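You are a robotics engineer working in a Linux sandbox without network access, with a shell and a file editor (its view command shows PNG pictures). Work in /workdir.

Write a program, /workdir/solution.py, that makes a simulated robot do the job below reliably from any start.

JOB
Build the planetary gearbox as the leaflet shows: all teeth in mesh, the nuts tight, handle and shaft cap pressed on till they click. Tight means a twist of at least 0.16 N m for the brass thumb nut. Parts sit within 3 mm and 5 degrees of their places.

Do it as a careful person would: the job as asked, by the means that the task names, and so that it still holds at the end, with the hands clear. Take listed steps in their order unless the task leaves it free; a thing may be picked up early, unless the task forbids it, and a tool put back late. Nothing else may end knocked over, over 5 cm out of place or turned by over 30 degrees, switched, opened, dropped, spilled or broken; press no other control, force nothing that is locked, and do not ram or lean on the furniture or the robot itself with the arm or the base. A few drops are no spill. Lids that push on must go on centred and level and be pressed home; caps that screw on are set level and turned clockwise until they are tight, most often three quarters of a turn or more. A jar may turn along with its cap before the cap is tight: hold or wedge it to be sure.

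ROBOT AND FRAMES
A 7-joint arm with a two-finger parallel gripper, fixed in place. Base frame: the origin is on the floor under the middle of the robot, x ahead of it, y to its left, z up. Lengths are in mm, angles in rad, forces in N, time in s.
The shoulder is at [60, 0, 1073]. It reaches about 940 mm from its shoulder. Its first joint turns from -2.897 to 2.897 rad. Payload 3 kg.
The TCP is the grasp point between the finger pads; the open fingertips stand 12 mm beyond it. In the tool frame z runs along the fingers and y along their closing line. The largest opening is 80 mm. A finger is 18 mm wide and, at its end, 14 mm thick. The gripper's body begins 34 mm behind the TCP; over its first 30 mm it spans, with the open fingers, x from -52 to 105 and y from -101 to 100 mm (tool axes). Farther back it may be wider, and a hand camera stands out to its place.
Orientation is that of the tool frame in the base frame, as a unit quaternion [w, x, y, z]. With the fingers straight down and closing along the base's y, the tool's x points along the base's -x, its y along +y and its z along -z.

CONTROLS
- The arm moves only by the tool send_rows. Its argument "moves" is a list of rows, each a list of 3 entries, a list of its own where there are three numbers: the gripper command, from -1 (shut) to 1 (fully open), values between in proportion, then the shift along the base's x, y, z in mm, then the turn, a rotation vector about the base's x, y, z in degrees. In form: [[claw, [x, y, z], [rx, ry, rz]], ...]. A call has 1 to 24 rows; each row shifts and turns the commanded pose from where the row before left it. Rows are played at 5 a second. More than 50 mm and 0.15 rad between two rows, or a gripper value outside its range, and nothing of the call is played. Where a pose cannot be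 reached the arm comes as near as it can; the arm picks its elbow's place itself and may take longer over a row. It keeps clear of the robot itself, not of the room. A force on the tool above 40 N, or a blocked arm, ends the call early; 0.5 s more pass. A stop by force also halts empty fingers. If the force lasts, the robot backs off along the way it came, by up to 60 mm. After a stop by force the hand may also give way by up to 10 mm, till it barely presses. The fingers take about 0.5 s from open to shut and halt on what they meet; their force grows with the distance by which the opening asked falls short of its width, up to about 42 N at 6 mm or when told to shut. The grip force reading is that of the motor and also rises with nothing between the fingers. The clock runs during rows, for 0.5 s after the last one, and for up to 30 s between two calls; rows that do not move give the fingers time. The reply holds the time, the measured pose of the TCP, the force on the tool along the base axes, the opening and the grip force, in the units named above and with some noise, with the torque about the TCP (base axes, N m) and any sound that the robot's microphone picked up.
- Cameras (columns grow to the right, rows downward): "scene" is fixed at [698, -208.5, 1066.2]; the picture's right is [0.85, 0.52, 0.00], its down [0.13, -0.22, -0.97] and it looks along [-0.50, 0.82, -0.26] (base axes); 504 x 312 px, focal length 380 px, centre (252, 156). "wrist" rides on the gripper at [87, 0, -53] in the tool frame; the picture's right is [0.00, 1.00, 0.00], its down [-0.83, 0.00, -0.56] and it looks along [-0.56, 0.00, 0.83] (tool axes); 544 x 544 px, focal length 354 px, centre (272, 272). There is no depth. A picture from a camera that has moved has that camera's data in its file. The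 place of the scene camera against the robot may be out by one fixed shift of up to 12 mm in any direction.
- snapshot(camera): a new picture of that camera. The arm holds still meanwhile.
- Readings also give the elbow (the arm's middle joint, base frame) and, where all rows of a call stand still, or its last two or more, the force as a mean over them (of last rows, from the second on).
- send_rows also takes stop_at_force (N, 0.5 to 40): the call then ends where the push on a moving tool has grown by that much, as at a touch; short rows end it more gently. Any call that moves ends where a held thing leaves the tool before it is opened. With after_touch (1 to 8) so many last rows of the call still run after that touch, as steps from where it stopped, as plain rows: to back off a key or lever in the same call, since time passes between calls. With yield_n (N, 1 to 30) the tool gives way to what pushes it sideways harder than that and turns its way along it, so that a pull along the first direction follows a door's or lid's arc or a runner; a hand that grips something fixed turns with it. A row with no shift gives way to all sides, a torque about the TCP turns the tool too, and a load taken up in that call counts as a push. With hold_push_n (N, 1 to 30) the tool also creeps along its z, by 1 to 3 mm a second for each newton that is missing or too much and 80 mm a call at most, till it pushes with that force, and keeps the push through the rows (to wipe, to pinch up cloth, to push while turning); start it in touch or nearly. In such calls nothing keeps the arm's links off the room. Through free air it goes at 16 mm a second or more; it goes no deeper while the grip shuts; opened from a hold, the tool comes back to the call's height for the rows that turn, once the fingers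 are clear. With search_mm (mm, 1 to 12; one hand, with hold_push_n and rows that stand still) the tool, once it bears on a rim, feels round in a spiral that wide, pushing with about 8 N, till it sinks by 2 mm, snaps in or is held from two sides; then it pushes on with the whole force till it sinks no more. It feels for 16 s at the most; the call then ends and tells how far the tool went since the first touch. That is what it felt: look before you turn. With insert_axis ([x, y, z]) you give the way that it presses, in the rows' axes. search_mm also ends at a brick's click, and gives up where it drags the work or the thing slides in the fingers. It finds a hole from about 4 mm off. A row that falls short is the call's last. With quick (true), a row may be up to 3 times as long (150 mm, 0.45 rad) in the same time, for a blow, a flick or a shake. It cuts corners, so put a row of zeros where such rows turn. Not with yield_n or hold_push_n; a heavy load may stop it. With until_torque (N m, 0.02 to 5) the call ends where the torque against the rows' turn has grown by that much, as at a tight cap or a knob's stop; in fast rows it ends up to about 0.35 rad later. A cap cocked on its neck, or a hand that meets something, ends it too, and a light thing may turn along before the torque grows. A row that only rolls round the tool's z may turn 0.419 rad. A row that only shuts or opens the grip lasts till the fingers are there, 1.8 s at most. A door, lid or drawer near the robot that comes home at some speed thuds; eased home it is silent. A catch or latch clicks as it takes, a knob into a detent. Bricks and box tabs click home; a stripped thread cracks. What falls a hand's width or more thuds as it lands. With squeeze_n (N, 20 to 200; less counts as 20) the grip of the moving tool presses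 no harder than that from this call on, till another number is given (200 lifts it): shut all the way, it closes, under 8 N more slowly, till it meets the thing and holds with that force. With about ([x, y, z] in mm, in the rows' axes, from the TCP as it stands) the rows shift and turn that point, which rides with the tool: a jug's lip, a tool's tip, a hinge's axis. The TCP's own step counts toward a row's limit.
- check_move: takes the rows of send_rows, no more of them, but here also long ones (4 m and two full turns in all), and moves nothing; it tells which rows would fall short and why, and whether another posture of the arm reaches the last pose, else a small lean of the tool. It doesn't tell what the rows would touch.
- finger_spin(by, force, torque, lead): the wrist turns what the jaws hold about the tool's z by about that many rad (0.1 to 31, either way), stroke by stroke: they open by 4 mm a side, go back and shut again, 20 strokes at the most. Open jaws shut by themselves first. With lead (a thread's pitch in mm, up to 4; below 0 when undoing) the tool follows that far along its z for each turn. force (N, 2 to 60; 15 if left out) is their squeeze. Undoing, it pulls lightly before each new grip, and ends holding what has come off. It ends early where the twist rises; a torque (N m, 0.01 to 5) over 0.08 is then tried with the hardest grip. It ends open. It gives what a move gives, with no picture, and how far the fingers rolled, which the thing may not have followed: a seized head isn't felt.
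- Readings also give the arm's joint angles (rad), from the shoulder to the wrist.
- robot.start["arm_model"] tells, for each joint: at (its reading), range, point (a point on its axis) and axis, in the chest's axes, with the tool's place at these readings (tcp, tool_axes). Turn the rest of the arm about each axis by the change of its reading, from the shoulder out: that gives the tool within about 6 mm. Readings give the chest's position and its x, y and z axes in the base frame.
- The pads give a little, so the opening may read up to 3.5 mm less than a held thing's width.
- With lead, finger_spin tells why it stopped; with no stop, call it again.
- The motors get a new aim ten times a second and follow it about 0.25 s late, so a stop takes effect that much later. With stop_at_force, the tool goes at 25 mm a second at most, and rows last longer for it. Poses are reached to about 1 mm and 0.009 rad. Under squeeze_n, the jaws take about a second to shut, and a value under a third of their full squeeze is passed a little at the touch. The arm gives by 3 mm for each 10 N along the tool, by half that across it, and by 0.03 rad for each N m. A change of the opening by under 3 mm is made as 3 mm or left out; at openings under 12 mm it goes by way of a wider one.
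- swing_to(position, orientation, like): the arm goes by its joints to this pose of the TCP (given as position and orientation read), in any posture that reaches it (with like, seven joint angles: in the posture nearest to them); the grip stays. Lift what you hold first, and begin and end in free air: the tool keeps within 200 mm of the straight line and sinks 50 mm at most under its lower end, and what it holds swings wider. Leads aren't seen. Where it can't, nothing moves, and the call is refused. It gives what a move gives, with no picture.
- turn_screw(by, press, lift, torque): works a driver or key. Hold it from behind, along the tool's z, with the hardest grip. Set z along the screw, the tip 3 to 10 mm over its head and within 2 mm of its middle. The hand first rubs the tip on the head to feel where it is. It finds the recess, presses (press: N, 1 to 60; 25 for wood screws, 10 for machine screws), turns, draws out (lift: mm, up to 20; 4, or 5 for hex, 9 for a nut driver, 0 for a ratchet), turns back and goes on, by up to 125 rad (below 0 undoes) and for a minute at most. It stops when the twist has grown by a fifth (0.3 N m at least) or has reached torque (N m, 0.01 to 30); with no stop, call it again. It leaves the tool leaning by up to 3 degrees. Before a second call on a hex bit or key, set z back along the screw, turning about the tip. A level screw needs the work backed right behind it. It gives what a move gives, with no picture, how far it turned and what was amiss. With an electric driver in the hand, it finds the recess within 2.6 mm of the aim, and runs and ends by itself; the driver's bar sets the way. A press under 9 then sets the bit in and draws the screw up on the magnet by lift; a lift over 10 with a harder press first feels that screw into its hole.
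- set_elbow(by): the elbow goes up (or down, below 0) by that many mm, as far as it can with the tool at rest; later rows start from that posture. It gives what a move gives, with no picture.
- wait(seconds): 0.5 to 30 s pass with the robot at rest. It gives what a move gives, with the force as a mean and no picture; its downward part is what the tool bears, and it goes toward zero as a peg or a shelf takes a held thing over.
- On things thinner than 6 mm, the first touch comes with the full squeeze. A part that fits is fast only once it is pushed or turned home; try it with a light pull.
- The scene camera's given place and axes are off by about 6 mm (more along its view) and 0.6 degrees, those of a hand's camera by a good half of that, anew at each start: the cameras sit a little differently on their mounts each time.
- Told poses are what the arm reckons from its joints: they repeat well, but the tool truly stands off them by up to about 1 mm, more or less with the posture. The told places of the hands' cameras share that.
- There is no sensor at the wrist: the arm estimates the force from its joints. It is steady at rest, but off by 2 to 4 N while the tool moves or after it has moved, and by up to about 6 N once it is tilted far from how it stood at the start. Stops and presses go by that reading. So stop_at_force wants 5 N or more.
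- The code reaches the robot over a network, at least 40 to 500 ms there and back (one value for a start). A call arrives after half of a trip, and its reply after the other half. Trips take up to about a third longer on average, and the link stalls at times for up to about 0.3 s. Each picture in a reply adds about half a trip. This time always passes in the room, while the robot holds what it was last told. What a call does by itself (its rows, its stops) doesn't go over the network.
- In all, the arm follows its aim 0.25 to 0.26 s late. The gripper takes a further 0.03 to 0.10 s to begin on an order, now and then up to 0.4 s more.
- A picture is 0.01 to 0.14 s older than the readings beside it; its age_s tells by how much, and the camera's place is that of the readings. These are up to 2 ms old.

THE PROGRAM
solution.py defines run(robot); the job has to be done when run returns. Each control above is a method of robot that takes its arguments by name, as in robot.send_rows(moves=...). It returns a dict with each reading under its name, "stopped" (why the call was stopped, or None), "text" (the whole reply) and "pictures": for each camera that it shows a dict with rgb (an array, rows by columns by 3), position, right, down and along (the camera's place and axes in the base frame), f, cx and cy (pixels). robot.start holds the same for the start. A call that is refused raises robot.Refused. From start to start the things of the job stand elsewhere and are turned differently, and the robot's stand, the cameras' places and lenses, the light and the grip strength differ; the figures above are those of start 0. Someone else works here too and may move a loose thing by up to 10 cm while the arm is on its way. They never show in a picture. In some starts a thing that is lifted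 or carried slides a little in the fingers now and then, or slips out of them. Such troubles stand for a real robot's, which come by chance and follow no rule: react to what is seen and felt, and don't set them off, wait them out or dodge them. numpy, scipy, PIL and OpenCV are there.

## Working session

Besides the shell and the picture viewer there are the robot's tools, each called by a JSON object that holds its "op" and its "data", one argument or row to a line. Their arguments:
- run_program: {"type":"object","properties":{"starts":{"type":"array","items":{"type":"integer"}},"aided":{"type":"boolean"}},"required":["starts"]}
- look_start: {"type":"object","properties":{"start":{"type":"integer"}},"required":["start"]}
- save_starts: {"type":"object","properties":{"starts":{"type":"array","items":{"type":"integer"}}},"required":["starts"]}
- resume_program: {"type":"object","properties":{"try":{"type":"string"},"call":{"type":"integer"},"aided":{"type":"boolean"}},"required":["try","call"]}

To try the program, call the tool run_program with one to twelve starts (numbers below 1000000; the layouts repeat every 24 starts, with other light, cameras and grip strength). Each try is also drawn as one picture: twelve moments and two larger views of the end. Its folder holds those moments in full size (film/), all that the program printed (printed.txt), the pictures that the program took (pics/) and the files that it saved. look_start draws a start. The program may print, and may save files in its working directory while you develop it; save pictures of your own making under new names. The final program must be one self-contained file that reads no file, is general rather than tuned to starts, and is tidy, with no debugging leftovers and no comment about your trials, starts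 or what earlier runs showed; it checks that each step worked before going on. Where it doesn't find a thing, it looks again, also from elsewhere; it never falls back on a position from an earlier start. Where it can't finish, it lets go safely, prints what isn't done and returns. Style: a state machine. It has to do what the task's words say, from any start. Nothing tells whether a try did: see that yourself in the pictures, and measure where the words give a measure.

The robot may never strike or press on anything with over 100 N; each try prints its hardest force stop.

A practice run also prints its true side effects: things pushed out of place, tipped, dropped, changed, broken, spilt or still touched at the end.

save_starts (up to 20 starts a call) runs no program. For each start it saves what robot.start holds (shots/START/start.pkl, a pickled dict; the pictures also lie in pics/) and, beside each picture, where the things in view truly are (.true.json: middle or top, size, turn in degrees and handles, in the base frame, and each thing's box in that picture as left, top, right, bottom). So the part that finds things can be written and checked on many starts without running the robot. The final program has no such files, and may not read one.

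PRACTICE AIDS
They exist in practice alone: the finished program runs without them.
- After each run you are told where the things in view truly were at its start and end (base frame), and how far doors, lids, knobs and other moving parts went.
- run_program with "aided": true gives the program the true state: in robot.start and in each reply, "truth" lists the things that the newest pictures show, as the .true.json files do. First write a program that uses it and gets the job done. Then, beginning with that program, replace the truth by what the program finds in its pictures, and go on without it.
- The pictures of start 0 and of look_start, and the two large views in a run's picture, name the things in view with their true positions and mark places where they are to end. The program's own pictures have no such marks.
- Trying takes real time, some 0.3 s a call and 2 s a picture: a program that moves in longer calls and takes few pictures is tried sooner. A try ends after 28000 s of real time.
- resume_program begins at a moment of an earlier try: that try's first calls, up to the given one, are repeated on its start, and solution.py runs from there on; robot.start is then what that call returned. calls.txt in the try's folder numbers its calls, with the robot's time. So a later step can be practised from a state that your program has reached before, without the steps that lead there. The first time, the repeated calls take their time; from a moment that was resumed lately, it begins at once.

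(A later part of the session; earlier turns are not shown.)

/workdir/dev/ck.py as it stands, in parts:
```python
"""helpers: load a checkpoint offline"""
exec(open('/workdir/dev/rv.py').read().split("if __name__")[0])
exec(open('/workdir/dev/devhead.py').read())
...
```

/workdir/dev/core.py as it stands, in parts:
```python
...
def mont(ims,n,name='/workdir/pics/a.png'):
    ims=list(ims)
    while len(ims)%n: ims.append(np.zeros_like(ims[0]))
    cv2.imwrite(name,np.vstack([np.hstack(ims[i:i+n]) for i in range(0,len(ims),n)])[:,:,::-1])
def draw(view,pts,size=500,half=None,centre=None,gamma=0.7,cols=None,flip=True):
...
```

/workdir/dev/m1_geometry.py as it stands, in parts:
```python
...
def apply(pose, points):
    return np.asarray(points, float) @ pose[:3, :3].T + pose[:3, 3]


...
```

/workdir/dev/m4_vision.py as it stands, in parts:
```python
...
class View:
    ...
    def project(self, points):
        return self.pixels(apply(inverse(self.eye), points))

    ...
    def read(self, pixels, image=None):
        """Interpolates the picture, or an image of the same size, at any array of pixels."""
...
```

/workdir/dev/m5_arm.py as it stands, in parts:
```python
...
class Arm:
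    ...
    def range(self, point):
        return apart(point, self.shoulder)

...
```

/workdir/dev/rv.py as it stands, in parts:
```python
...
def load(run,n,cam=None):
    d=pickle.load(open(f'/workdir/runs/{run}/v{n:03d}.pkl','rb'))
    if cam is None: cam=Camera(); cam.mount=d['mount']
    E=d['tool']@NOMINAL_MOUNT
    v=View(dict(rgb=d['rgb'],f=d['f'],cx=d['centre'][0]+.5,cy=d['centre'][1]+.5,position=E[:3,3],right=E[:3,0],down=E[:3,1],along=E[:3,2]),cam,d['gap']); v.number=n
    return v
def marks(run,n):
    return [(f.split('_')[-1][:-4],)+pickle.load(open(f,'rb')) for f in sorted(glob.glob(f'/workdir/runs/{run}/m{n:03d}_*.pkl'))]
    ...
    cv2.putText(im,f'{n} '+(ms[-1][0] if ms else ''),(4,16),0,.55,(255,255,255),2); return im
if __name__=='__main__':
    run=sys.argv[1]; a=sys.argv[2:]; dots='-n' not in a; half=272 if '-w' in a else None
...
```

{"op": "run_program", "data": {
  "starts": [12,13,14,15,16,17,18,19,20,21]
}}

```text
start 12: the program ran to its end; ended at 1131 s after 660 calls; force stops 0; side effects: none; picture: runs/032_start12/film.png
truly, at the start (base frame, mm): gearbox foot middle [527.0, 578.0, 783.0], turned -122.0 degrees; thrust collar middle [370.0, 721.0, 752.0], turned -47.0 degrees; planet carrier middle [456.0, 768.0, 766.0], turned 135.0 degrees; ring gear middle [345.0, 835.0, 755.0], turned -45.0 degrees; planet gear middle [183.0, 833.0, 752.0], turned 46.0 degrees; planet bearing middle [267.0, 741.0, 755.0], turned -45.0 degrees; planet gear middle [239.0, 677.0, 760.0], turned -45.0 degrees; planet bearing middle [306.0, 702.0, 755.0], turned -45.0 degrees; planet gear middle [298.0, 634.0, 760.0], turned -34.0 degrees; sun gear middle [668.0, 513.0, 773.0], turned 121.0 degrees; gearbox bridge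 middle [800.0, 405.0, 758.0], turned -46.0 degrees; spacer sleeve middle [669.0, 403.0, 755.0], turned -125.0 degrees; spacer sleeve middle [600.0, 321.0, 755.0], turned -30.0 degrees; spacer sleeve middle [672.0, 209.0, 755.0], turned -165.0 degrees; gearbox crank middle [692.0, 327.0, 760.0], turned -78.0 degrees; brass thumb nut middle [519.0, 368.0, 754.0], turned -113.0 degrees
truly, at the end (base frame, mm): gearbox foot middle [519.0, 572.0, 783.0], turned -119.0 degrees; planet carrier middle [526.0, 575.0, 772.0], turned 115.0 degrees; ring gear middle [519.0, 582.0, 773.0], turned 1.0 degrees; planet gear middle [552.0, 587.0, 778.0], turned 122.0 degrees; planet gear middle [515.0, 536.0, 778.0], turned -59.0 degrees; planet gear middle [489.0, 593.0, 778.0], turned 31.0 degrees; sun gear middle [519.0, 572.0, 790.0], turned 91.0 degrees; gearbox bridge middle [519.0, 590.0, 798.0], turned 1.0 degrees; spacer sleeve middle [584.0, 537.0, 787.0], turned -150.0 degrees; spacer sleeve middle [456.0, 534.0, 787.0], turned -153.0 degrees; gearbox crank middle [519.0, 572.0, 816.0], turned -149.0 degrees; brass thumb nut middle [517.0, 646.0, 808.0], turned -35.0 degrees; brass thumb nut middle [584.0, 536.0, 808.0], turned 65.0 degrees; brass thumb nut middle [456.0, 533.0, 808.0], turned 68.0 degrees; crank handle middle [485.0, 551.0, 826.0], turned -22.0 degrees; shaft cap middle [519.0, 572.0, 824.0], turned 148.0 degrees
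All parts of the gearbox are fitted.

start 13: the program ran to its end; ended at 1382 s after 695 calls; force stops 0; side effects: none; picture: runs/032_start13/film.png
truly, at the start (base frame, mm): gearbox foot middle [402.0, 515.0, 783.0], turned -42.0 degrees; thrust collar middle [216.0, 545.0, 752.0], turned -98.0 degrees; planet carrier middle [303.0, 661.0, 760.0], turned -30.0 degrees; ring gear middle [188.0, 782.0, 755.0], turned -17.0 degrees; planet gear middle [47.0, 653.0, 760.0], turned -40.0 degrees; planet bearing middle [127.0, 671.0, 755.0], turned -40.0 degrees; planet gear middle [105.0, 605.0, 760.0], turned -40.0 degrees; planet bearing middle [169.0, 636.0, 755.0], turned -40.0 degrees; planet gear middle [149.0, 524.0, 760.0], turned 166.0 degrees; sun gear middle [594.0, 449.0, 773.0], turned -179.0 degrees; gearbox bridge middle [660.0, 331.0, 758.0], turned -42.0 degrees; spacer sleeve middle [549.0, 301.0, 755.0], turned -31.0 degrees; spacer sleeve middle [492.0, 369.0, 755.0], turned -79.0 degrees; spacer sleeve middle [588.0, 156.0, 755.0], turned 34.0 degrees; gearbox crank middle [593.0, 218.0, 760.0], turned -42.0 degrees; brass thumb nut middle [414.0, 253.0, 754.0], turned 143.0 degrees
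truly, at the end (base frame, mm): gearbox foot middle [402.0, 516.0, 783.0], turned -43.0 degrees; planet carrier middle [396.0, 511.0, 772.0], turned -49.0 degrees; ring gear middle [409.0, 523.0, 773.0], turned -43.0 degrees; planet gear middle [396.0, 552.0, 778.0], turned -47.0 degrees; planet gear middle [375.0, 492.0, 778.0], turned -46.0 degrees; planet gear middle [436.0, 504.0, 778.0], turned 136.0 degrees; sun gear middle [402.0, 516.0, 790.0], turned 170.0 degrees; gearbox bridge middle [415.0, 530.0, 798.0], turned -43.0 degrees; spacer sleeve middle [331.0, 532.0, 787.0], turned 12.0 degrees; spacer sleeve middle [424.0, 445.0, 787.0], turned -36.0 degrees; spacer sleeve middle [453.0, 570.0, 787.0], turned 75.0 degrees; gearbox crank middle [402.0, 516.0, 816.0], turned 46.0 degrees; brass thumb nut middle [330.0, 533.0, 808.0], turned -134.0 degrees; brass thumb nut middle [424.0, 445.0, 808.0], turned 106.0 degrees; brass thumb nut middle [453.0, 570.0, 808.0], turned -145.0 degrees; crank handle middle [430.0, 545.0, 826.0], turned 36.0 degrees
All parts of the gearbox are fitted.

start 14: the program ran to its end; ended at 1111 s after 638 calls; force stops 0; side effects: none; picture: runs/032_start14/film.png
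truly, at the start (base frame, mm): gearbox foot middle [595.0, -273.0, 783.0], turned -131.0 degrees; thrust collar middle [650.0, -80.0, 752.0], turned -137.0 degrees; planet carrier middle [764.0, -182.0, 766.0], turned 43.0 degrees; ring gear middle [837.0, -73.0, 755.0], turned -137.0 degrees; planet bearing middle [786.0, 45.0, 755.0], turned -137.0 degrees; planet gear middle [806.0, 102.0, 757.0], turned -125.0 degrees; planet bearing middle [746.0, 8.0, 755.0], turned -137.0 degrees; planet gear middle [675.0, -141.0, 760.0], turned -123.0 degrees; planet bearing middle [705.0, -29.0, 755.0], turned -137.0 degrees; planet gear middle [673.0, 69.0, 760.0], turned 44.0 degrees; sun gear middle [530.0, -416.0, 773.0], turned 104.0 degrees; gearbox bridge middle [392.0, -491.0, 758.0], turned -131.0 degrees; spacer sleeve middle [318.0, -330.0, 755.0], turned 52.0 degrees; spacer sleeve middle [343.0, -372.0, 755.0], turned 29.0 degrees; spacer sleeve middle [423.0, -326.0, 755.0], turned -85.0 degrees; gearbox crank middle [278.0, -427.0, 760.0], turned -131.0 degrees
truly, at the end (base frame, mm): gearbox foot middle [594.0, -274.0, 783.0], turned -131.0 degrees; planet carrier middle [602.0, -272.0, 772.0], turned 103.0 degrees; ring gear middle [602.0, -280.0, 773.0], turned -131.0 degrees; planet gear middle [629.0, -266.0, 778.0], turned -165.0 degrees; planet gear middle [583.0, -309.0, 778.0], turned -163.0 degrees; planet gear middle [570.0, -248.0, 778.0], turned 16.0 degrees; sun gear middle [594.0, -274.0, 790.0], turned 82.0 degrees; gearbox bridge middle [608.0, -286.0, 798.0], turned -131.0 degrees; spacer sleeve middle [608.0, -201.0, 787.0], turned 81.0 degrees; spacer sleeve middle [650.0, -322.0, 787.0], turned 108.0 degrees; gearbox crank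 middle [594.0, -274.0, 816.0], turned -42.0 degrees; brass thumb nut middle [608.0, -201.0, 808.0], turned -10.0 degrees; brass thumb nut middle [650.0, -322.0, 808.0], turned -175.0 degrees; brass thumb nut middle [524.0, -298.0, 808.0], turned 28.0 degrees; crank handle middle [623.0, -300.0, 826.0], turned -97.0 degrees; shaft cap middle [594.0, -274.0, 824.0], turned 34.0 degrees
All parts of the gearbox are fitted.

start 15: the program ran to its end; ended at 1370 s after 705 calls; force stops 0; side effects: none; picture: runs/032_start15/film.png
truly, at the start (base frame, mm): gearbox foot middle [447.0, 547.0, 783.0], turned -47.0 degrees; thrust collar middle [282.0, 666.0, 752.0], turned -131.0 degrees; planet carrier middle [364.0, 679.0, 760.0], turned 40.0 degrees; ring gear middle [239.0, 800.0, 755.0], turned -45.0 degrees; planet bearing middle [122.0, 745.0, 755.0], turned -45.0 degrees; planet gear middle [41.0, 710.0, 760.0], turned 28.0 degrees; planet bearing middle [161.0, 706.0, 755.0], turned -45.0 degrees; planet gear middle [161.0, 598.0, 760.0], turned -107.0 degrees; planet bearing middle [200.0, 667.0, 755.0], turned -45.0 degrees; planet gear middle [209.0, 540.0, 760.0], turned 154.0 degrees; sun gear middle [589.0, 486.0, 773.0], turned -40.0 degrees; gearbox bridge middle [687.0, 362.0, 758.0], turned -45.0 degrees; spacer sleeve middle [513.0, 317.0, 755.0], turned 136.0 degrees; spacer sleeve middle [501.0, 416.0, 755.0], turned -51.0 degrees; spacer sleeve middle [683.0, 239.0, 755.0], turned -117.0 degrees; gearbox crank middle [517.0, 238.0, 760.0], turned -150.0 degrees
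truly, at the end (base frame, mm): gearbox foot middle [447.0, 548.0, 783.0], turned -47.0 degrees; planet carrier middle [454.0, 545.0, 772.0], turned 68.0 degrees; ring gear middle [454.0, 554.0, 773.0], turned -47.0 degrees; planet gear middle [442.0, 584.0, 778.0], turned 11.0 degrees; planet gear middle [480.0, 534.0, 778.0], turned -169.0 degrees; planet gear middle [418.0, 526.0, 778.0], turned 132.0 degrees; sun gear middle [447.0, 548.0, 790.0], turned -14.0 degrees; gearbox bridge middle [460.0, 561.0, 798.0], turned -47.0 degrees; spacer sleeve middle [500.0, 599.0, 787.0], turned 129.0 degrees; spacer sleeve middle [464.0, 476.0, 787.0], turned -93.0 degrees; spacer sleeve middle [376.0, 569.0, 787.0], turned -100.0 degrees; gearbox crank middle [446.0, 548.0, 816.0], turned -76.0 degrees; brass thumb nut middle [376.0, 569.0, 808.0], turned -137.0 degrees; brass thumb nut middle [500.0, 599.0, 808.0], turned -123.0 degrees; brass thumb nut middle [464.0, 476.0, 808.0], turned -178.0 degrees; crank handle middle [456.0, 509.0, 826.0], turned 31.0 degrees
All parts of the gearbox are fitted.

start 16: the program ran to its end; ended at 1248 s after 780 calls; force stops 0; side effects: none; picture: runs/032_start16/film.png
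truly, at the start (base frame, mm): gearbox foot middle [366.0, 550.0, 783.0], turned -45.0 degrees; thrust collar middle [199.0, 648.0, 752.0], turned 163.0 degrees; planet carrier middle [285.0, 685.0, 760.0], turned 140.0 degrees; ring gear middle [168.0, 800.0, 755.0], turned -45.0 degrees; planet gear middle [-5.0, 781.0, 752.0], turned -57.0 degrees; planet bearing middle [91.0, 706.0, 755.0], turned -45.0 degrees; planet gear middle [-2.0, 664.0, 760.0], turned -17.0 degrees; planet bearing middle [129.0, 667.0, 755.0], turned -45.0 degrees; planet gear middle [115.0, 589.0, 760.0], turned -45.0 degrees; sun gear middle [543.0, 472.0, 773.0], turned -45.0 degrees; gearbox bridge middle [616.0, 362.0, 758.0], turned -45.0 degrees; spacer sleeve middle [443.0, 405.0, 755.0], turned 49.0 degrees; spacer sleeve middle [470.0, 457.0, 755.0], turned -38.0 degrees; spacer sleeve middle [489.0, 421.0, 755.0], turned -17.0 degrees; gearbox crank middle [548.0, 262.0, 760.0], turned 121.0 degrees; brass thumb nut middle [472.0, 306.0, 754.0], turned -60.0 degrees
truly, at the end (base frame, mm): gearbox foot middle [365.0, 551.0, 783.0], turned -45.0 degrees; planet carrier middle [364.0, 558.0, 772.0], turned -170.0 degrees; ring gear middle [372.0, 558.0, 773.0], turned -45.0 degrees; planet gear middle [337.0, 528.0, 778.0], turned -78.0 degrees; planet gear middle [399.0, 538.0, 778.0], turned -77.0 degrees; planet gear middle [359.0, 587.0, 778.0], turned -49.0 degrees; sun gear middle [365.0, 550.0, 790.0], turned -70.0 degrees; gearbox bridge middle [378.0, 564.0, 798.0], turned -45.0 degrees; spacer sleeve middle [417.0, 603.0, 787.0], turned 108.0 degrees; spacer sleeve middle [385.0, 480.0, 787.0], turned -9.0 degrees; spacer sleeve middle [294.0, 569.0, 787.0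], turned -38.0 degrees; gearbox crank middle [365.0, 550.0, 816.0], turned 48.0 degrees; brass thumb nut middle [417.0, 603.0, 808.0], turned 20.0 degrees; brass thumb nut middle [385.0, 479.0, 808.0], turned 41.0 degrees; brass thumb nut middle [294.0, 569.0, 808.0], turned -9.0 degrees; crank handle middle [391.0, 580.0, 826.0], turned 85.0 degrees
All parts of the gearbox are fitted.

start 17: the program ran to its end; ended at 1340 s after 831 calls; force stops 0; side effects: none; picture: runs/032_start17/film.png
truly, at the start (base frame, mm): gearbox foot middle [414.0, 535.0, 783.0], turned -122.0 degrees; thrust collar middle [118.0, 547.0, 752.0], turned -42.0 degrees; planet carrier middle [315.0, 697.0, 766.0], turned 135.0 degrees; ring gear middle [203.0, 765.0, 755.0], turned -45.0 degrees; planet gear middle [45.0, 660.0, 760.0], turned -45.0 degrees; planet bearing middle [126.0, 670.0, 755.0], turned -45.0 degrees; planet gear middle [98.0, 607.0, 760.0], turned -45.0 degrees; planet gear middle [175.0, 511.0, 760.0], turned 105.0 degrees; sun gear middle [578.0, 437.0, 773.0], turned -45.0 degrees; gearbox bridge middle [652.0, 326.0, 758.0], turned -45.0 degrees; spacer sleeve middle [551.0, 144.0, 755.0], turned 39.0 degrees; spacer sleeve middle [411.0, 332.0, 755.0], turned -176.0 degrees; spacer sleeve middle [643.0, 204.0, 755.0], turned -136.0 degrees; gearbox crank middle [580.0, 216.0, 760.0], turned -45.0 degrees; brass thumb nut middle [434.0, 298.0, 754.0], turned -58.0 degrees; brass thumb nut middle [478.0, 226.0, 754.0], turned 110.0 degrees
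truly, at the end (base frame, mm): gearbox foot middle [414.0, 536.0, 783.0], turned -122.0 degrees; planet carrier middle [420.0, 540.0, 772.0], turned 124.0 degrees; ring gear middle [422.0, 531.0, 773.0], turned -122.0 degrees; planet gear middle [381.0, 551.0, 778.0], turned -151.0 degrees; planet gear middle [417.0, 500.0, 778.0], turned -91.0 degrees; planet gear middle [444.0, 556.0, 778.0], turned 61.0 degrees; sun gear middle [414.0, 535.0, 790.0], turned -33.0 degrees; gearbox bridge middle [415.0, 555.0, 798.0], turned -2.0 degrees; spacer sleeve middle [476.0, 496.0, 787.0], turned 143.0 degrees; spacer sleeve middle [348.0, 501.0, 787.0], turned -113.0 degrees; gearbox crank middle [414.0, 535.0, 816.0], turned 90.0 degrees; brass thumb nut middle [348.0, 502.0, 808.0], turned 20.0 degrees; brass thumb nut middle [477.0, 496.0, 808.0], turned -168.0 degrees; brass thumb nut middle [417.0, 610.0, 808.0], turned -148.0 degrees; crank handle middle [414.0, 575.0, 826.0], turned 28.0 degrees; shaft cap middle [414.0, 536.0, 824.0], turned 163.0 degrees
All parts of the gearbox are fitted.

start 18: the program ran to its end; ended at 1265 s after 677 calls; force stops 0; side effects: none; picture: runs/032_start18/film.png
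truly, at the start (base frame, mm): gearbox foot middle [769.0, 71.0, 783.0], turned -95.0 degrees; thrust collar middle [685.0, 246.0, 752.0], turned -167.0 degrees; planet carrier middle [770.0, 256.0, 760.0], turned -95.0 degrees; ring gear middle [795.0, 389.0, 755.0], turned -97.0 degrees; planet bearing middle [679.0, 446.0, 755.0], turned -97.0 degrees; planet gear middle [648.0, 502.0, 757.0], turned 4.0 degrees; planet bearing middle [673.0, 391.0, 755.0], turned -97.0 degrees; planet gear middle [605.0, 374.0, 760.0], turned -97.0 degrees; planet bearing middle [666.0, 337.0, 755.0], turned -97.0 degrees; planet gear middle [583.0, 312.0, 760.0], turned -110.0 degrees; sun gear middle [825.0, -64.0, 773.0], turned -7.0 degrees; gearbox bridge middle [791.0, -230.0, 758.0], turned -90.0 degrees; spacer sleeve middle [691.0, -140.0, 755.0], turned -12.0 degrees; spacer sleeve middle [703.0, -173.0, 755.0], turned 103.0 degrees; spacer sleeve middle [563.0, -150.0, 755.0], turned 98.0 degrees; gearbox crank middle [663.0, -257.0, 760.0], turned -90.0 degrees
truly, at the end (base frame, mm): gearbox foot middle [768.0, 72.0, 783.0], turned -97.0 degrees; planet carrier middle [760.0, 72.0, 772.0], turned -91.0 degrees; ring gear middle [762.0, 64.0, 773.0], turned 143.0 degrees; planet gear middle [786.0, 103.0, 778.0], turned -5.0 degrees; planet gear middle [785.0, 40.0, 778.0], turned 176.0 degrees; planet gear middle [731.0, 72.0, 778.0], turned -154.0 degrees; sun gear middle [767.0, 72.0, 790.0], turned -10.0 degrees; gearbox bridge middle [786.0, 70.0, 798.0], turned -97.0 degrees; spacer sleeve middle [723.0, 13.0, 787.0], turned 16.0 degrees; spacer sleeve middle [841.0, 63.0, 787.0], turned 122.0 degrees; spacer sleeve middle [738.0, 140.0, 787.0], turned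 121.0 degrees; gearbox crank middle [767.0, 72.0, 816.0], turned -7.0 degrees; brass thumb nut middle [739.0, 140.0, 808.0], turned 10.0 degrees; brass thumb nut middle [841.0, 63.0, 808.0], turned 177.0 degrees; brass thumb nut middle [723.0, 13.0, 808.0], turned 72.0 degrees; crank handle middle [807.0, 67.0, 826.0], turned -22.0 degrees
All parts of the gearbox are fitted.

start 19: the program ran to its end; ended at 1274 s after 679 calls; force stops 0; side effects: none; picture: runs/032_start19/film.png
truly, at the start (base frame, mm): gearbox foot middle [333.0, 525.0, 783.0], turned -52.0 degrees; thrust collar middle [47.0, 576.0, 752.0], turned -179.0 degrees; planet carrier middle [221.0, 639.0, 760.0], turned -134.0 degrees; ring gear middle [133.0, 765.0, 755.0], turned -45.0 degrees; planet bearing middle [16.0, 709.0, 755.0], turned -45.0 degrees; planet gear middle [-37.0, 735.0, 756.0], turned -88.0 degrees; planet bearing middle [55.0, 670.0, 755.0], turned -45.0 degrees; planet gear middle [-77.0, 663.0, 760.0], turned 124.0 degrees; planet bearing middle [94.0, 631.0, 755.0], turned -45.0 degrees; planet gear middle [101.0, 484.0, 760.0], turned -11.0 degrees; sun gear middle [503.0, 455.0, 773.0], turned 89.0 degrees; gearbox bridge middle [581.0, 326.0, 758.0], turned -45.0 degrees; spacer sleeve middle [426.0, 311.0, 755.0], turned -12.0 degrees; spacer sleeve middle [442.0, 346.0, 755.0], turned 175.0 degrees; spacer sleeve middle [409.0, 280.0, 755.0], turned -160.0 degrees; gearbox crank middle [509.0, 216.0, 760.0], turned -45.0 degrees
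truly, at the end (base frame, mm): gearbox foot middle [334.0, 525.0, 783.0], turned -52.0 degrees; planet carrier middle [334.0, 533.0, 772.0], turned -177.0 degrees; ring gear middle [341.0, 531.0, 773.0], turned -52.0 degrees; planet gear middle [366.0, 508.0, 778.0], turned -172.0 degrees; planet gear middle [333.0, 561.0, 778.0], turned 94.0 degrees; planet gear middle [303.0, 506.0, 778.0], turned -25.0 degrees; sun gear middle [333.0, 524.0, 790.0], turned 102.0 degrees; gearbox bridge middle [348.0, 537.0, 798.0], turned -52.0 degrees; spacer sleeve middle [265.0, 552.0, 787.0], turned 24.0 degrees; spacer sleeve middle [344.0, 452.0, 787.0], turned -141.0 degrees; spacer sleeve middle [392.0, 571.0, 787.0], turned -151.0 degrees; gearbox crank middle [333.0, 524.0, 816.0], turned 39.0 degrees; brass thumb nut middle [392.0, 571.0, 808.0], turned 107.0 degrees; brass thumb nut middle [345.0, 452.0, 808.0], turned -93.0 degrees; brass thumb nut middle [265.0, 552.0, 808.0], turned 77.0 degrees; crank handle middle [364.0, 550.0, 826.0], turned -157.0 degrees
All parts of the gearbox are fitted.

start 20: the program ran to its end; ended at 1142 s after 679 calls; force stops 0; side effects: none; picture: runs/032_start20/film.png
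truly, at the start (base frame, mm): gearbox foot middle [622.0, 173.0, 783.0], turned -92.0 degrees; thrust collar middle [432.0, 457.0, 752.0], turned 111.0 degrees; planet carrier middle [699.0, 341.0, 760.0], turned -174.0 degrees; ring gear middle [634.0, 516.0, 755.0], turned 13.0 degrees; planet bearing middle [513.0, 540.0, 755.0], turned -90.0 degrees; planet gear middle [433.0, 535.0, 760.0], turned -10.0 degrees; planet bearing middle [513.0, 485.0, 755.0], turned -90.0 degrees; planet gear middle [428.0, 335.0, 760.0], turned -163.0 degrees; planet bearing middle [513.0, 430.0, 755.0], turned -90.0 degrees; planet gear middle [566.0, 353.0, 760.0], turned -5.0 degrees; sun gear middle [711.0, 34.0, 773.0], turned -101.0 degrees; gearbox bridge middle [641.0, -130.0, 758.0], turned -90.0 degrees; spacer sleeve middle [467.0, -54.0, 755.0], turned -169.0 degrees; spacer sleeve middle [486.0, -94.0, 755.0], turned -107.0 degrees; spacer sleeve middle [502.0, -45.0, 755.0], turned -56.0 degrees; gearbox crank middle [446.0, 48.0, 760.0], turned 108.0 degrees
truly, at the end (base frame, mm): gearbox foot middle [621.0, 174.0, 783.0], turned -93.0 degrees; planet carrier middle [613.0, 173.0, 772.0], turned -87.0 degrees; ring gear middle [616.0, 182.0, 773.0], turned 27.0 degrees; planet gear middle [637.0, 206.0, 778.0], turned -29.0 degrees; planet gear middle [640.0, 143.0, 778.0], turned 119.0 degrees; planet gear middle [584.0, 172.0, 778.0], turned -28.0 degrees; sun gear middle [621.0, 174.0, 790.0], turned -67.0 degrees; gearbox bridge middle [639.0, 172.0, 798.0], turned -93.0 degrees; spacer sleeve middle [580.0, 111.0, 787.0], turned -154.0 degrees; spacer sleeve middle [694.0, 171.0, 787.0], turned -83.0 degrees; spacer sleeve middle [587.0, 240.0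, 787.0], turned -29.0 degrees; gearbox crank middle [621.0, 174.0, 816.0], turned -125.0 degrees; brass thumb nut middle [581.0, 111.0, 808.0], turned -71.0 degrees; brass thumb nut middle [695.0, 170.0, 808.0], turned -56.0 degrees; brass thumb nut middle [587.0, 239.0, 808.0], turned 128.0 degrees; crank handle middle [598.0, 141.0, 826.0], turned 36.0 degrees
All parts of the gearbox are fitted.

start 21: the program ran to its end; ended at 1132 s after 665 calls; force stops 0; side effects: none; picture: runs/032_start21/film.png
truly, at the start (base frame, mm): gearbox foot middle [342.0, 606.0, 783.0], turned -128.0 degrees; thrust collar middle [139.0, 684.0, 752.0], turned 4.0 degrees; planet carrier middle [248.0, 740.0, 760.0], turned 145.0 degrees; ring gear middle [124.0, 846.0, 755.0], turned 64.0 degrees; planet gear middle [-82.0, 779.0, 752.0], turned 69.0 degrees; planet gear middle [31.0, 678.0, 760.0], turned -45.0 degrees; planet bearing middle [98.0, 702.0, 755.0], turned -45.0 degrees; planet gear middle [104.0, 600.0, 760.0], turned 83.0 degrees; sun gear middle [492.0, 530.0, 773.0], turned -107.0 degrees; gearbox bridge middle [581.0, 397.0, 758.0], turned -45.0 degrees; spacer sleeve middle [439.0, 435.0, 755.0], turned 128.0 degrees; spacer sleeve middle [383.0, 293.0, 755.0], turned 90.0 degrees; spacer sleeve middle [493.0, 223.0, 755.0], turned -93.0 degrees; gearbox crank middle [509.0, 287.0, 760.0], turned -45.0 degrees; brass thumb nut middle [353.0, 384.0, 754.0], turned -96.0 degrees; brass thumb nut middle [421.0, 235.0, 754.0], turned -131.0 degrees
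truly, at the end (base frame, mm): gearbox foot middle [342.0, 606.0, 783.0], turned -128.0 degrees; planet carrier middle [349.0, 608.0, 772.0], turned 106.0 degrees; ring gear middle [343.0, 616.0, 773.0], turned -8.0 degrees; planet gear middle [377.0, 616.0, 778.0], turned -10.0 degrees; planet gear middle [316.0, 632.0, 778.0], turned -11.0 degrees; planet gear middle [332.0, 572.0, 778.0], turned 81.0 degrees; sun gear middle [341.0, 606.0, 790.0], turned -97.0 degrees; gearbox bridge middle [344.0, 625.0, 798.0], turned -8.0 degrees; spacer sleeve middle [273.0, 579.0, 787.0], turned 113.0 degrees; spacer sleeve middle [353.0, 679.0, 787.0], turned 115.0 degrees; gearbox crank middle [341.0, 606.0, 816.0], turned -40.0 degrees; brass thumb nut middle [352.0, 679.0, 808.0], turned -21.0 degrees; brass thumb nut middle [400.0, 560.0, 808.0], turned -50.0 degrees; brass thumb nut middle [273.0, 579.0, 808.0], turned -129.0 degrees; crank handle middle [372.0, 580.0, 826.0], turned -106.0 degrees; shaft cap middle [342.0, 606.0, 824.0], turned -81.0 degrees
All parts of the gearbox are fitted.
```

```bash
cd /workdir; for s in 12 13 14 15 16 17 18 19 20 21; do f=runs/032_start$s/log.txt; echo "== $s drops $(grep -c DROPPED $f) slips $(grep -c SLIPPED $f) snaps $(grep -c -i 'heard.*snap' $f) pops $(grep -c -i 'heard.*pop' $f) thuds $(grep -c -i 'heard.*thud' $f) cracks $(grep -c -i 'heard.*crack' $f)"; grep SETBACK $f | sort | uniq -c | tr '\n' ';'; echo; grep -E "^INSPECT" $f | cut -c1-100 | tail -2; grep -A0 "^TWIST" $f | python -c "
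import sys,re
for l in sys.stdin:
    a=re.findall(r'\[(.*?)\]',l); t=[float(x) for x in a[0].split()]; print('   twist',l.split()[1],'rise %.2f'%(max(t)-min(t)),len(t),end=';')
print()"; done
```

```text
== 12 drops 0 slips 0 snaps 2 pops 0 thuds 0 cracks 0
      2 SETBACK the carrier does not stay where it is put;      1 SETBACK the crank does not stay where it is put;      1 SETBACK the foot cannot be drawn within reach;
INSPECT cap [-0.17 -0.27  0.29 -1.15  1.71 -0.  ] 0.6087327235927354
INSPECT handle [-0.01 -0.07 -0.18  0.19  0.05 -0.  ] 0.5493257303418229
   twist True rise 0.23 5;== 13 drops 1 slips 0 snaps 2 pops 0 thuds 0 cracks 0
      2 SETBACK it cannot be found;      1 SETBACK it cannot be held in a way that fits;      1 SETBACK it does not go onto its seat;      1 SETBACK the crank does not stay where it is put;
INSPECT cap [-0.13 -0.24  0.11 -1.09  1.1   0.  ] 0.5844828067930784
INSPECT handle [-0.04 -0.1   0.22  0.08 -0.03 -0.  ] 0.7220177187459446
   twist True rise 0.27 4;== 14 drops 0 slips 0 snaps 2 pops 0 thuds 0 cracks 0
      1 SETBACK it cannot be found;      1 SETBACK the crank does not stay where it is put;
INSPECT cap [-0.08  0.01 -0.03  0.43  1.16  0.  ] 0.5788042464006413
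INSPECT handle [-0.11  0.14  0.43  0.2  -0.21 -0.  ] 0.6893009150624253
   twist True rise 0.33 4;== 15 drops 0 slips 0 snaps 2 pops 0 thuds 0 cracks 0
      3 SETBACK it cannot be held in a way that fits;      1 SETBACK the crank does not stay where it is put;      1 SETBACK the fingers meet something on their way to it;
INSPECT cap [-0.23 -0.24  0.2  -2.08  1.74 -0.  ] 0.5933824576638648
INSPECT handle [-0.17 -0.04  0.06  0.09  0.01 -0.  ] 0.6532557207625476
   twist True rise 0.38 12;== 16 drops 0 slips 0 snaps 2 pops 0 thuds 0 cracks 0
      1 SETBACK it cannot be held in a way that fits;      1 SETBACK the crank does not stay where it is put;
INSPECT cap [-0.1  -0.11  0.37 -2.55  1.37  0.  ] 0.5828156558008614
INSPECT handle [-0.08 -0.02  0.45  0.12  0.05  0.  ] 0.7408899942450444
   twist True rise 0.31 6;== 17 drops 0 slips 0 snaps 2 pops 0 thuds 0 cracks 0
      1 SETBACK it cannot be found;      1 SETBACK it cannot be held in a way that fits;      2 SETBACK it does not go onto its seat;      1 SETBACK the carrier does not stay where it is put;      1 SETBACK the crank does not stay where it is put;
INSPECT cap [-0.09 -0.14 -0.09 -0.33  0.3   0.  ] 0.6165211568543826
INSPECT handle [-0.13 -0.22  0.34 -0.34 -0.63 -0.  ] 0.7614516733392196
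   twist True rise 0.23 6;== 18 drops 0 slips 0 snaps 2 pops 0 thuds 0 cracks 0
      3 SETBACK it cannot be held in a way that fits;      1 SETBACK it keeps moving;      1 SETBACK the crank does not stay where it is put;
INSPECT cap [-0.23 -0.01  0.09 -0.46  0.82  0.  ] 0.5887898411620295
INSPECT handle [-0.14  0.08  0.23  0.44 -0.17 -0.  ] 0.7163379277494819
   twist True rise 0.29 4;== 19 drops 1 slips 0 snaps 2 pops 0 thuds 0 cracks 0
      1 SETBACK it cannot be found;      1 SETBACK it cannot be held in a way that fits;      1 SETBACK the carrier does not stay where it is put;      1 SETBACK the crank does not stay where it is put;
INSPECT cap [-0.14 -0.23  0.23 -1.36  1.84  0.  ] 0.6181212209932757
INSPECT handle [-0.09 -0.48  0.52 -0.43  0.8  -0.  ] 0.772799703958249
   twist True rise 0.47 5;== 20 drops 0 slips 0 snaps 2 pops 0 thuds 0 cracks 0
      1 SETBACK it cannot be found;      1 SETBACK it cannot be held in a way that fits;      1 SETBACK the carrier does not stay where it is put;      1 SETBACK the crank does not stay where it is put;
INSPECT cap [-0.1  -0.1   0.21  0.29  1.65 -0.  ] 0.5281490770557263
INSPECT handle [-0.41  0.1   0.12  0.52  0.47 -0.  ] 0.5869841616456484
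   twist True rise 0.27 4;== 21 drops 0 slips 0 snaps 2 pops 0 thuds 0 cracks 0
      1 SETBACK it cannot be found;      1 SETBACK it cannot be held in a way that fits;      1 SETBACK it keeps moving;      1 SETBACK the carrier does not stay where it is put;      1 SETBACK the crank does not stay where it is put;
INSPECT cap [-0.12 -0.27  0.34 -1.59  1.53 -0.  ] 0.6065219037882188
INSPECT handle [ 0.03 -0.02  0.22 -0.01 -0.17 -0.  ] 0.7065213974321903
   twist True rise 0.24 2;Traceback (most recent call last):
  File "<string>", line 4, in <module>
    a=re.findall(r'\[(.*?)\]',l); t=[float(x) for x in a[0].split()]; print('   twist',l.split()[1],'rise %.2f'%(max(t)-min(t)),len(t),end=';')
                                                       ~^^^
IndexError: list index out of range
Traceback (most recent call last):
  File "<string>", line 4, in <module>
    a=re.findall(r'\[(.*?)\]',l); t=[float(x) for x in a[0].split()]; print('   twist',l.split()[1],'rise %.2f'%(max(t)-min(t)),len(t),end=';')
                                                       ~^^^
IndexError: list index out of range
Traceback (most recent call last):
  File "<string>", line 4, in <module>
    a=re.findall(r'\[(.*?)\]',l); t=[float(x) for x in a[0].split()]; print('   twist',l.split()[1],'rise %.2f'%(max(t)-min(t)),len(t),end=';')
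                                                       ~^^^
IndexError: list index out of range
Traceback (most recent call last):
  File "<string>", line 4, in <module>
    a=re.findall(r'\[(.*?)\]',l); t=[float(x) for x in a[0].split()]; print('   twist',l.split()[1],'rise %.2f'%(max(t)-min(t)),len(t),end=';')
                                                       ~^^^
IndexError: list index out of range
Traceback (most recent call last):
  File "<string>", line 4, in <module>
    a=re.findall(r'\[(.*?)\]',l); t=[float(x) for x in a[0].split()]; print('   twist',l.split()[1],'rise %.2f'%(max(t)-min(t)),len(t),end=';')
                                                       ~^^^
IndexError: list index out of range
Traceback (most recent call last):
  File "<string>", line 4, in <module>
    a=re.findall(r'\[(.*?)\]',l); t=[float(x) for x in a[0].split()]; print('   twist',l.split()[1],'rise %.2f'%(max(t)-min(t)),len(t),end=';')
                                                       ~^^^
IndexError: list index out of range
Traceback (most recent call last):
  File "<string>", line 4, in <module>
    a=re.findall(r'\[(.*?)\]',l); t=[float(x) for x in a[0].split()]; print('   twist',l.split()[1],'rise %.2f'%(max(t)-min(t)),len(t),end=';')
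                                                       ~^^^
IndexError: list index out of range
Traceback (most recent call last):
  File "<string>", line 4, in <module>
    a=re.findall(r'\[(.*?)\]',l); t=[float(x) for x in a[0].split()]; print('   twist',l.split()[1],'rise %.2f'%(max(t)-min(t)),len(t),end=';')
                                                       ~^^^
IndexError: list index out of range
Traceback (most recent call last):
  File "<string>", line 4, in <module>
    a=re.findall(r'\[(.*?)\]',l); t=[float(x) for x in a[0].split()]; print('   twist',l.split()[1],'rise %.2f'%(max(t)-min(t)),len(t),end=';')
                                                       ~^^^
IndexError: list index out of range
Traceback (most recent call last):
  File "<string>", line 4, in <module>
    a=re.findall(r'\[(.*?)\]',l); t=[float(x) for x in a[0].split()]; print('   twist',l.split()[1],'rise %.2f'%(max(t)-min(t)),len(t),end=';')
                                                       ~^^^
IndexError: list index out of range
```

```bash
cd /workdir && cat > /tmp/a.py <<'EOF'
exec(open('/workdir/dev/rv.py').read().split("if __name__")[0])
ims=[]
for s in range(12,22):
    run=f'032_start{s}'; n=max(int(f[-7:-4]) for f in glob.glob(f'/workdir/runs/{run}/v*.pkl'))
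    _,_,mount,b=marks(run,n)[-1]; v=load(run,n); c=v.project(apply(b[-1][1],[0,0,50]))
    im=draw(v,np.array([[-99,-99]]),380,half=190,centre=c,cols=[(0,0,0)]); cv2.putText(im,str(s),(4,16),0,.55,(255,255,255),2); ims.append(im)
mont(ims,5)
EOF
timeout 100 python /tmp/a.py
```

```text
(no output)
```

View /workdir/pics/a.png

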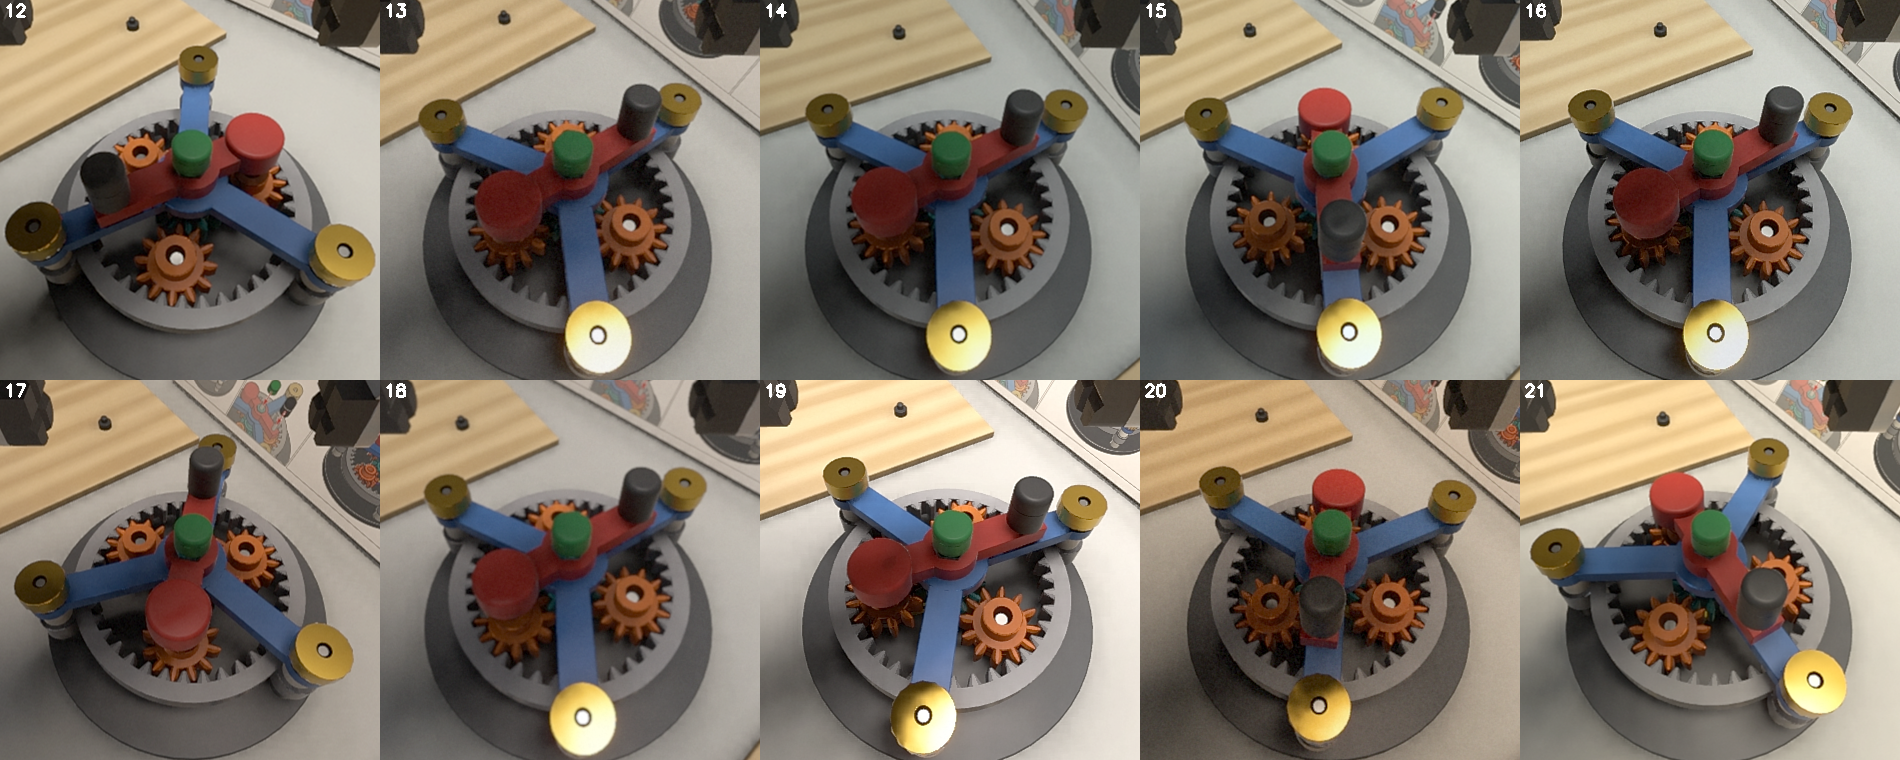

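```bash
cd /workdir && cat > /tmp/a.py <<'EOF'
import re
for s in range(12,22):
    T=open(f'/workdir/runs/032_start{s}/log.txt').read()
    out=[]
    for ok,a,b in re.findall(r'TWIST (\w+) \[(.*?)\] \[(.*?)\]',T,re.S):
        t=[float(x) for x in a.split()]; g=[float(x) for x in b.split()]
        out.append('%s rise %.2f gap %.1f n%d'%(ok,max(t[k]-min(t[:k+1]) for k in range(len(t))),max(g)-min(g),len(t)))
    print(s,out)
    L=T.split('\n'); st=None; ev=[]
    for l in L:
        if l.startswith('====='): prev,st=st,l.split()
        if l.startswith(('SETBACK','DROPPED','SLIPPED')) and 'stay' not in l: ev.append(f'{prev[1]}>{st[1]}:{st[2]}@{st[-1]}' if l.startswith('SET') else l+':'+st[2])
    print('    ',ev)
EOF
python /tmp/a.py; grep -h STARTED runs/032_*/log.txt | tr -d '[]' | awk '{printf "%s/%s/%s  ", $2,$3,$4}'
```

```text
12 ['True rise 0.23 gap 0.3 n5', 'True rise 0.25 gap 0.5 n14', 'True rise 0.43 gap 0.2 n5']
     ['choose>draw_near:collar@34']
13 ['True rise 0.27 gap 0.3 n4', 'True rise 0.32 gap 0.3 n5', 'True rise 0.24 gap 0.3 n2']
     ['lower>back_off:carrier@85', 'DROPPED:planet', 'carry>search:planet@253', 'approach>search:planet@261', 'carry>set_down:handle@651']
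14 ['True rise 0.33 gap 0.4 n4', 'True rise 0.35 gap 0.6 n8', 'True rise 0.48 gap 0.2 n2']
     ['approach>search:sun@280']
15 ['True rise 0.26 gap 0.4 n12', 'True rise 0.44 gap 0.4 n6', 'True rise 0.31 gap 0.4 n15']
     ['choose>approach:carrier@55', 'align>set_down:sleeve@304', 'align>set_down:sleeve@319', 'carry>set_down:handle@661']
16 ['True rise 0.31 gap 0.2 n6', 'False rise 0.12 gap 0.0 n20', 'True rise 0.33 gap 0.2 n6', 'True rise 0.37 gap 0.6 n7']
     ['carry>set_down:handle@737']
17 ['True rise 0.23 gap 0.2 n6', 'True rise 0.33 gap 0.3 n4', 'True rise 0.22 gap 0.5 n11']
     ['lower>back_off:planet@317', 'lower>back_off:planet@364', 'tell_ends>search:handle@764', 'carry>set_down:handle@788']
18 ['True rise 0.29 gap 0.3 n4', 'True rise 0.29 gap 0.3 n6', 'True rise 0.23 gap 0.3 n6']
     ['align>set_down:sleeve@346', 'choose>approach:sleeve@350', 'align>set_down:sleeve@363', 'carry>set_down:handle@636']
19 ['True rise 0.47 gap 0.4 n5', 'True rise 0.25 gap 0.4 n5', 'True rise 0.31 gap 0.3 n2']
     ['DROPPED:bearing', 'carry>search:bearing@165', 'carry>set_down:handle@636']
20 ['True rise 0.27 gap 0.2 n4', 'True rise 0.27 gap 0.6 n7', 'True rise 0.22 gap 0.6 n10']
     ['approach>search:planet@245', 'carry>set_down:handle@634']
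21 ['True rise 0.24 gap 0.2 n2', 'True rise 0.24 gap 0.3 n6', 'True rise 0.25 gap 0.3 n5']
     ['choose>approach:planet@252', 'approach>search:planet@256', 'carry>set_down:handle@623']
0.89/6.71/0.46  0.6/10.71/0.15  0.82/13.18/3.97  0.36/0.89/1.77  0.21/0.98/1.5  1.27/9.31/2.03  0.61/11.38/0.86  0.44/6.9/0.56  0.47/0.48/0.25  1.43/-0.78/0.79  1.15/13.06/1.39  0.48/12.96/1.  0.59/9.1/1.42  0.84/0.4/0.76  0.65/1.76/0.73  0.72/5.23/0.13  0.24/11.15/1.12  0.97/11.28/0.81  0.09/0.57/0.97  0.51/0.31/2.87  0.85/11.2/0.93  0.04/11.01/0.42  1.01/11.75/0.48  0.46/0.84/0.73  1.28/0.59/2.3  0.75/9.85/1.03  0.61/11.18/0.53  0.35/7.77/1.15  0.61/0.55/0.11  0.41/1.12/3.02  0.27/11.72/3.01  1.2/11.24/2.36  0.25/8.29/1.88  0.72/0.46/0.4  0.27/0.51/2.53  0.33/12.45/0.31  0.35/6.22/0.65  0.39/11.6/0.82  0.08/1.05/0.21  0.37/1.32/3.01  1.6/11.43/1.99  0.54/10.93/1.33  0.97/12.19/2.24  0.71/-0.21/0.81  0.61/0.73/2.55  0.82/10.48/2.  0.54/13.11/0.61  1.66/9.02/0.95  0.46/1.08/0.76  0.08/0.91/2.92  
```

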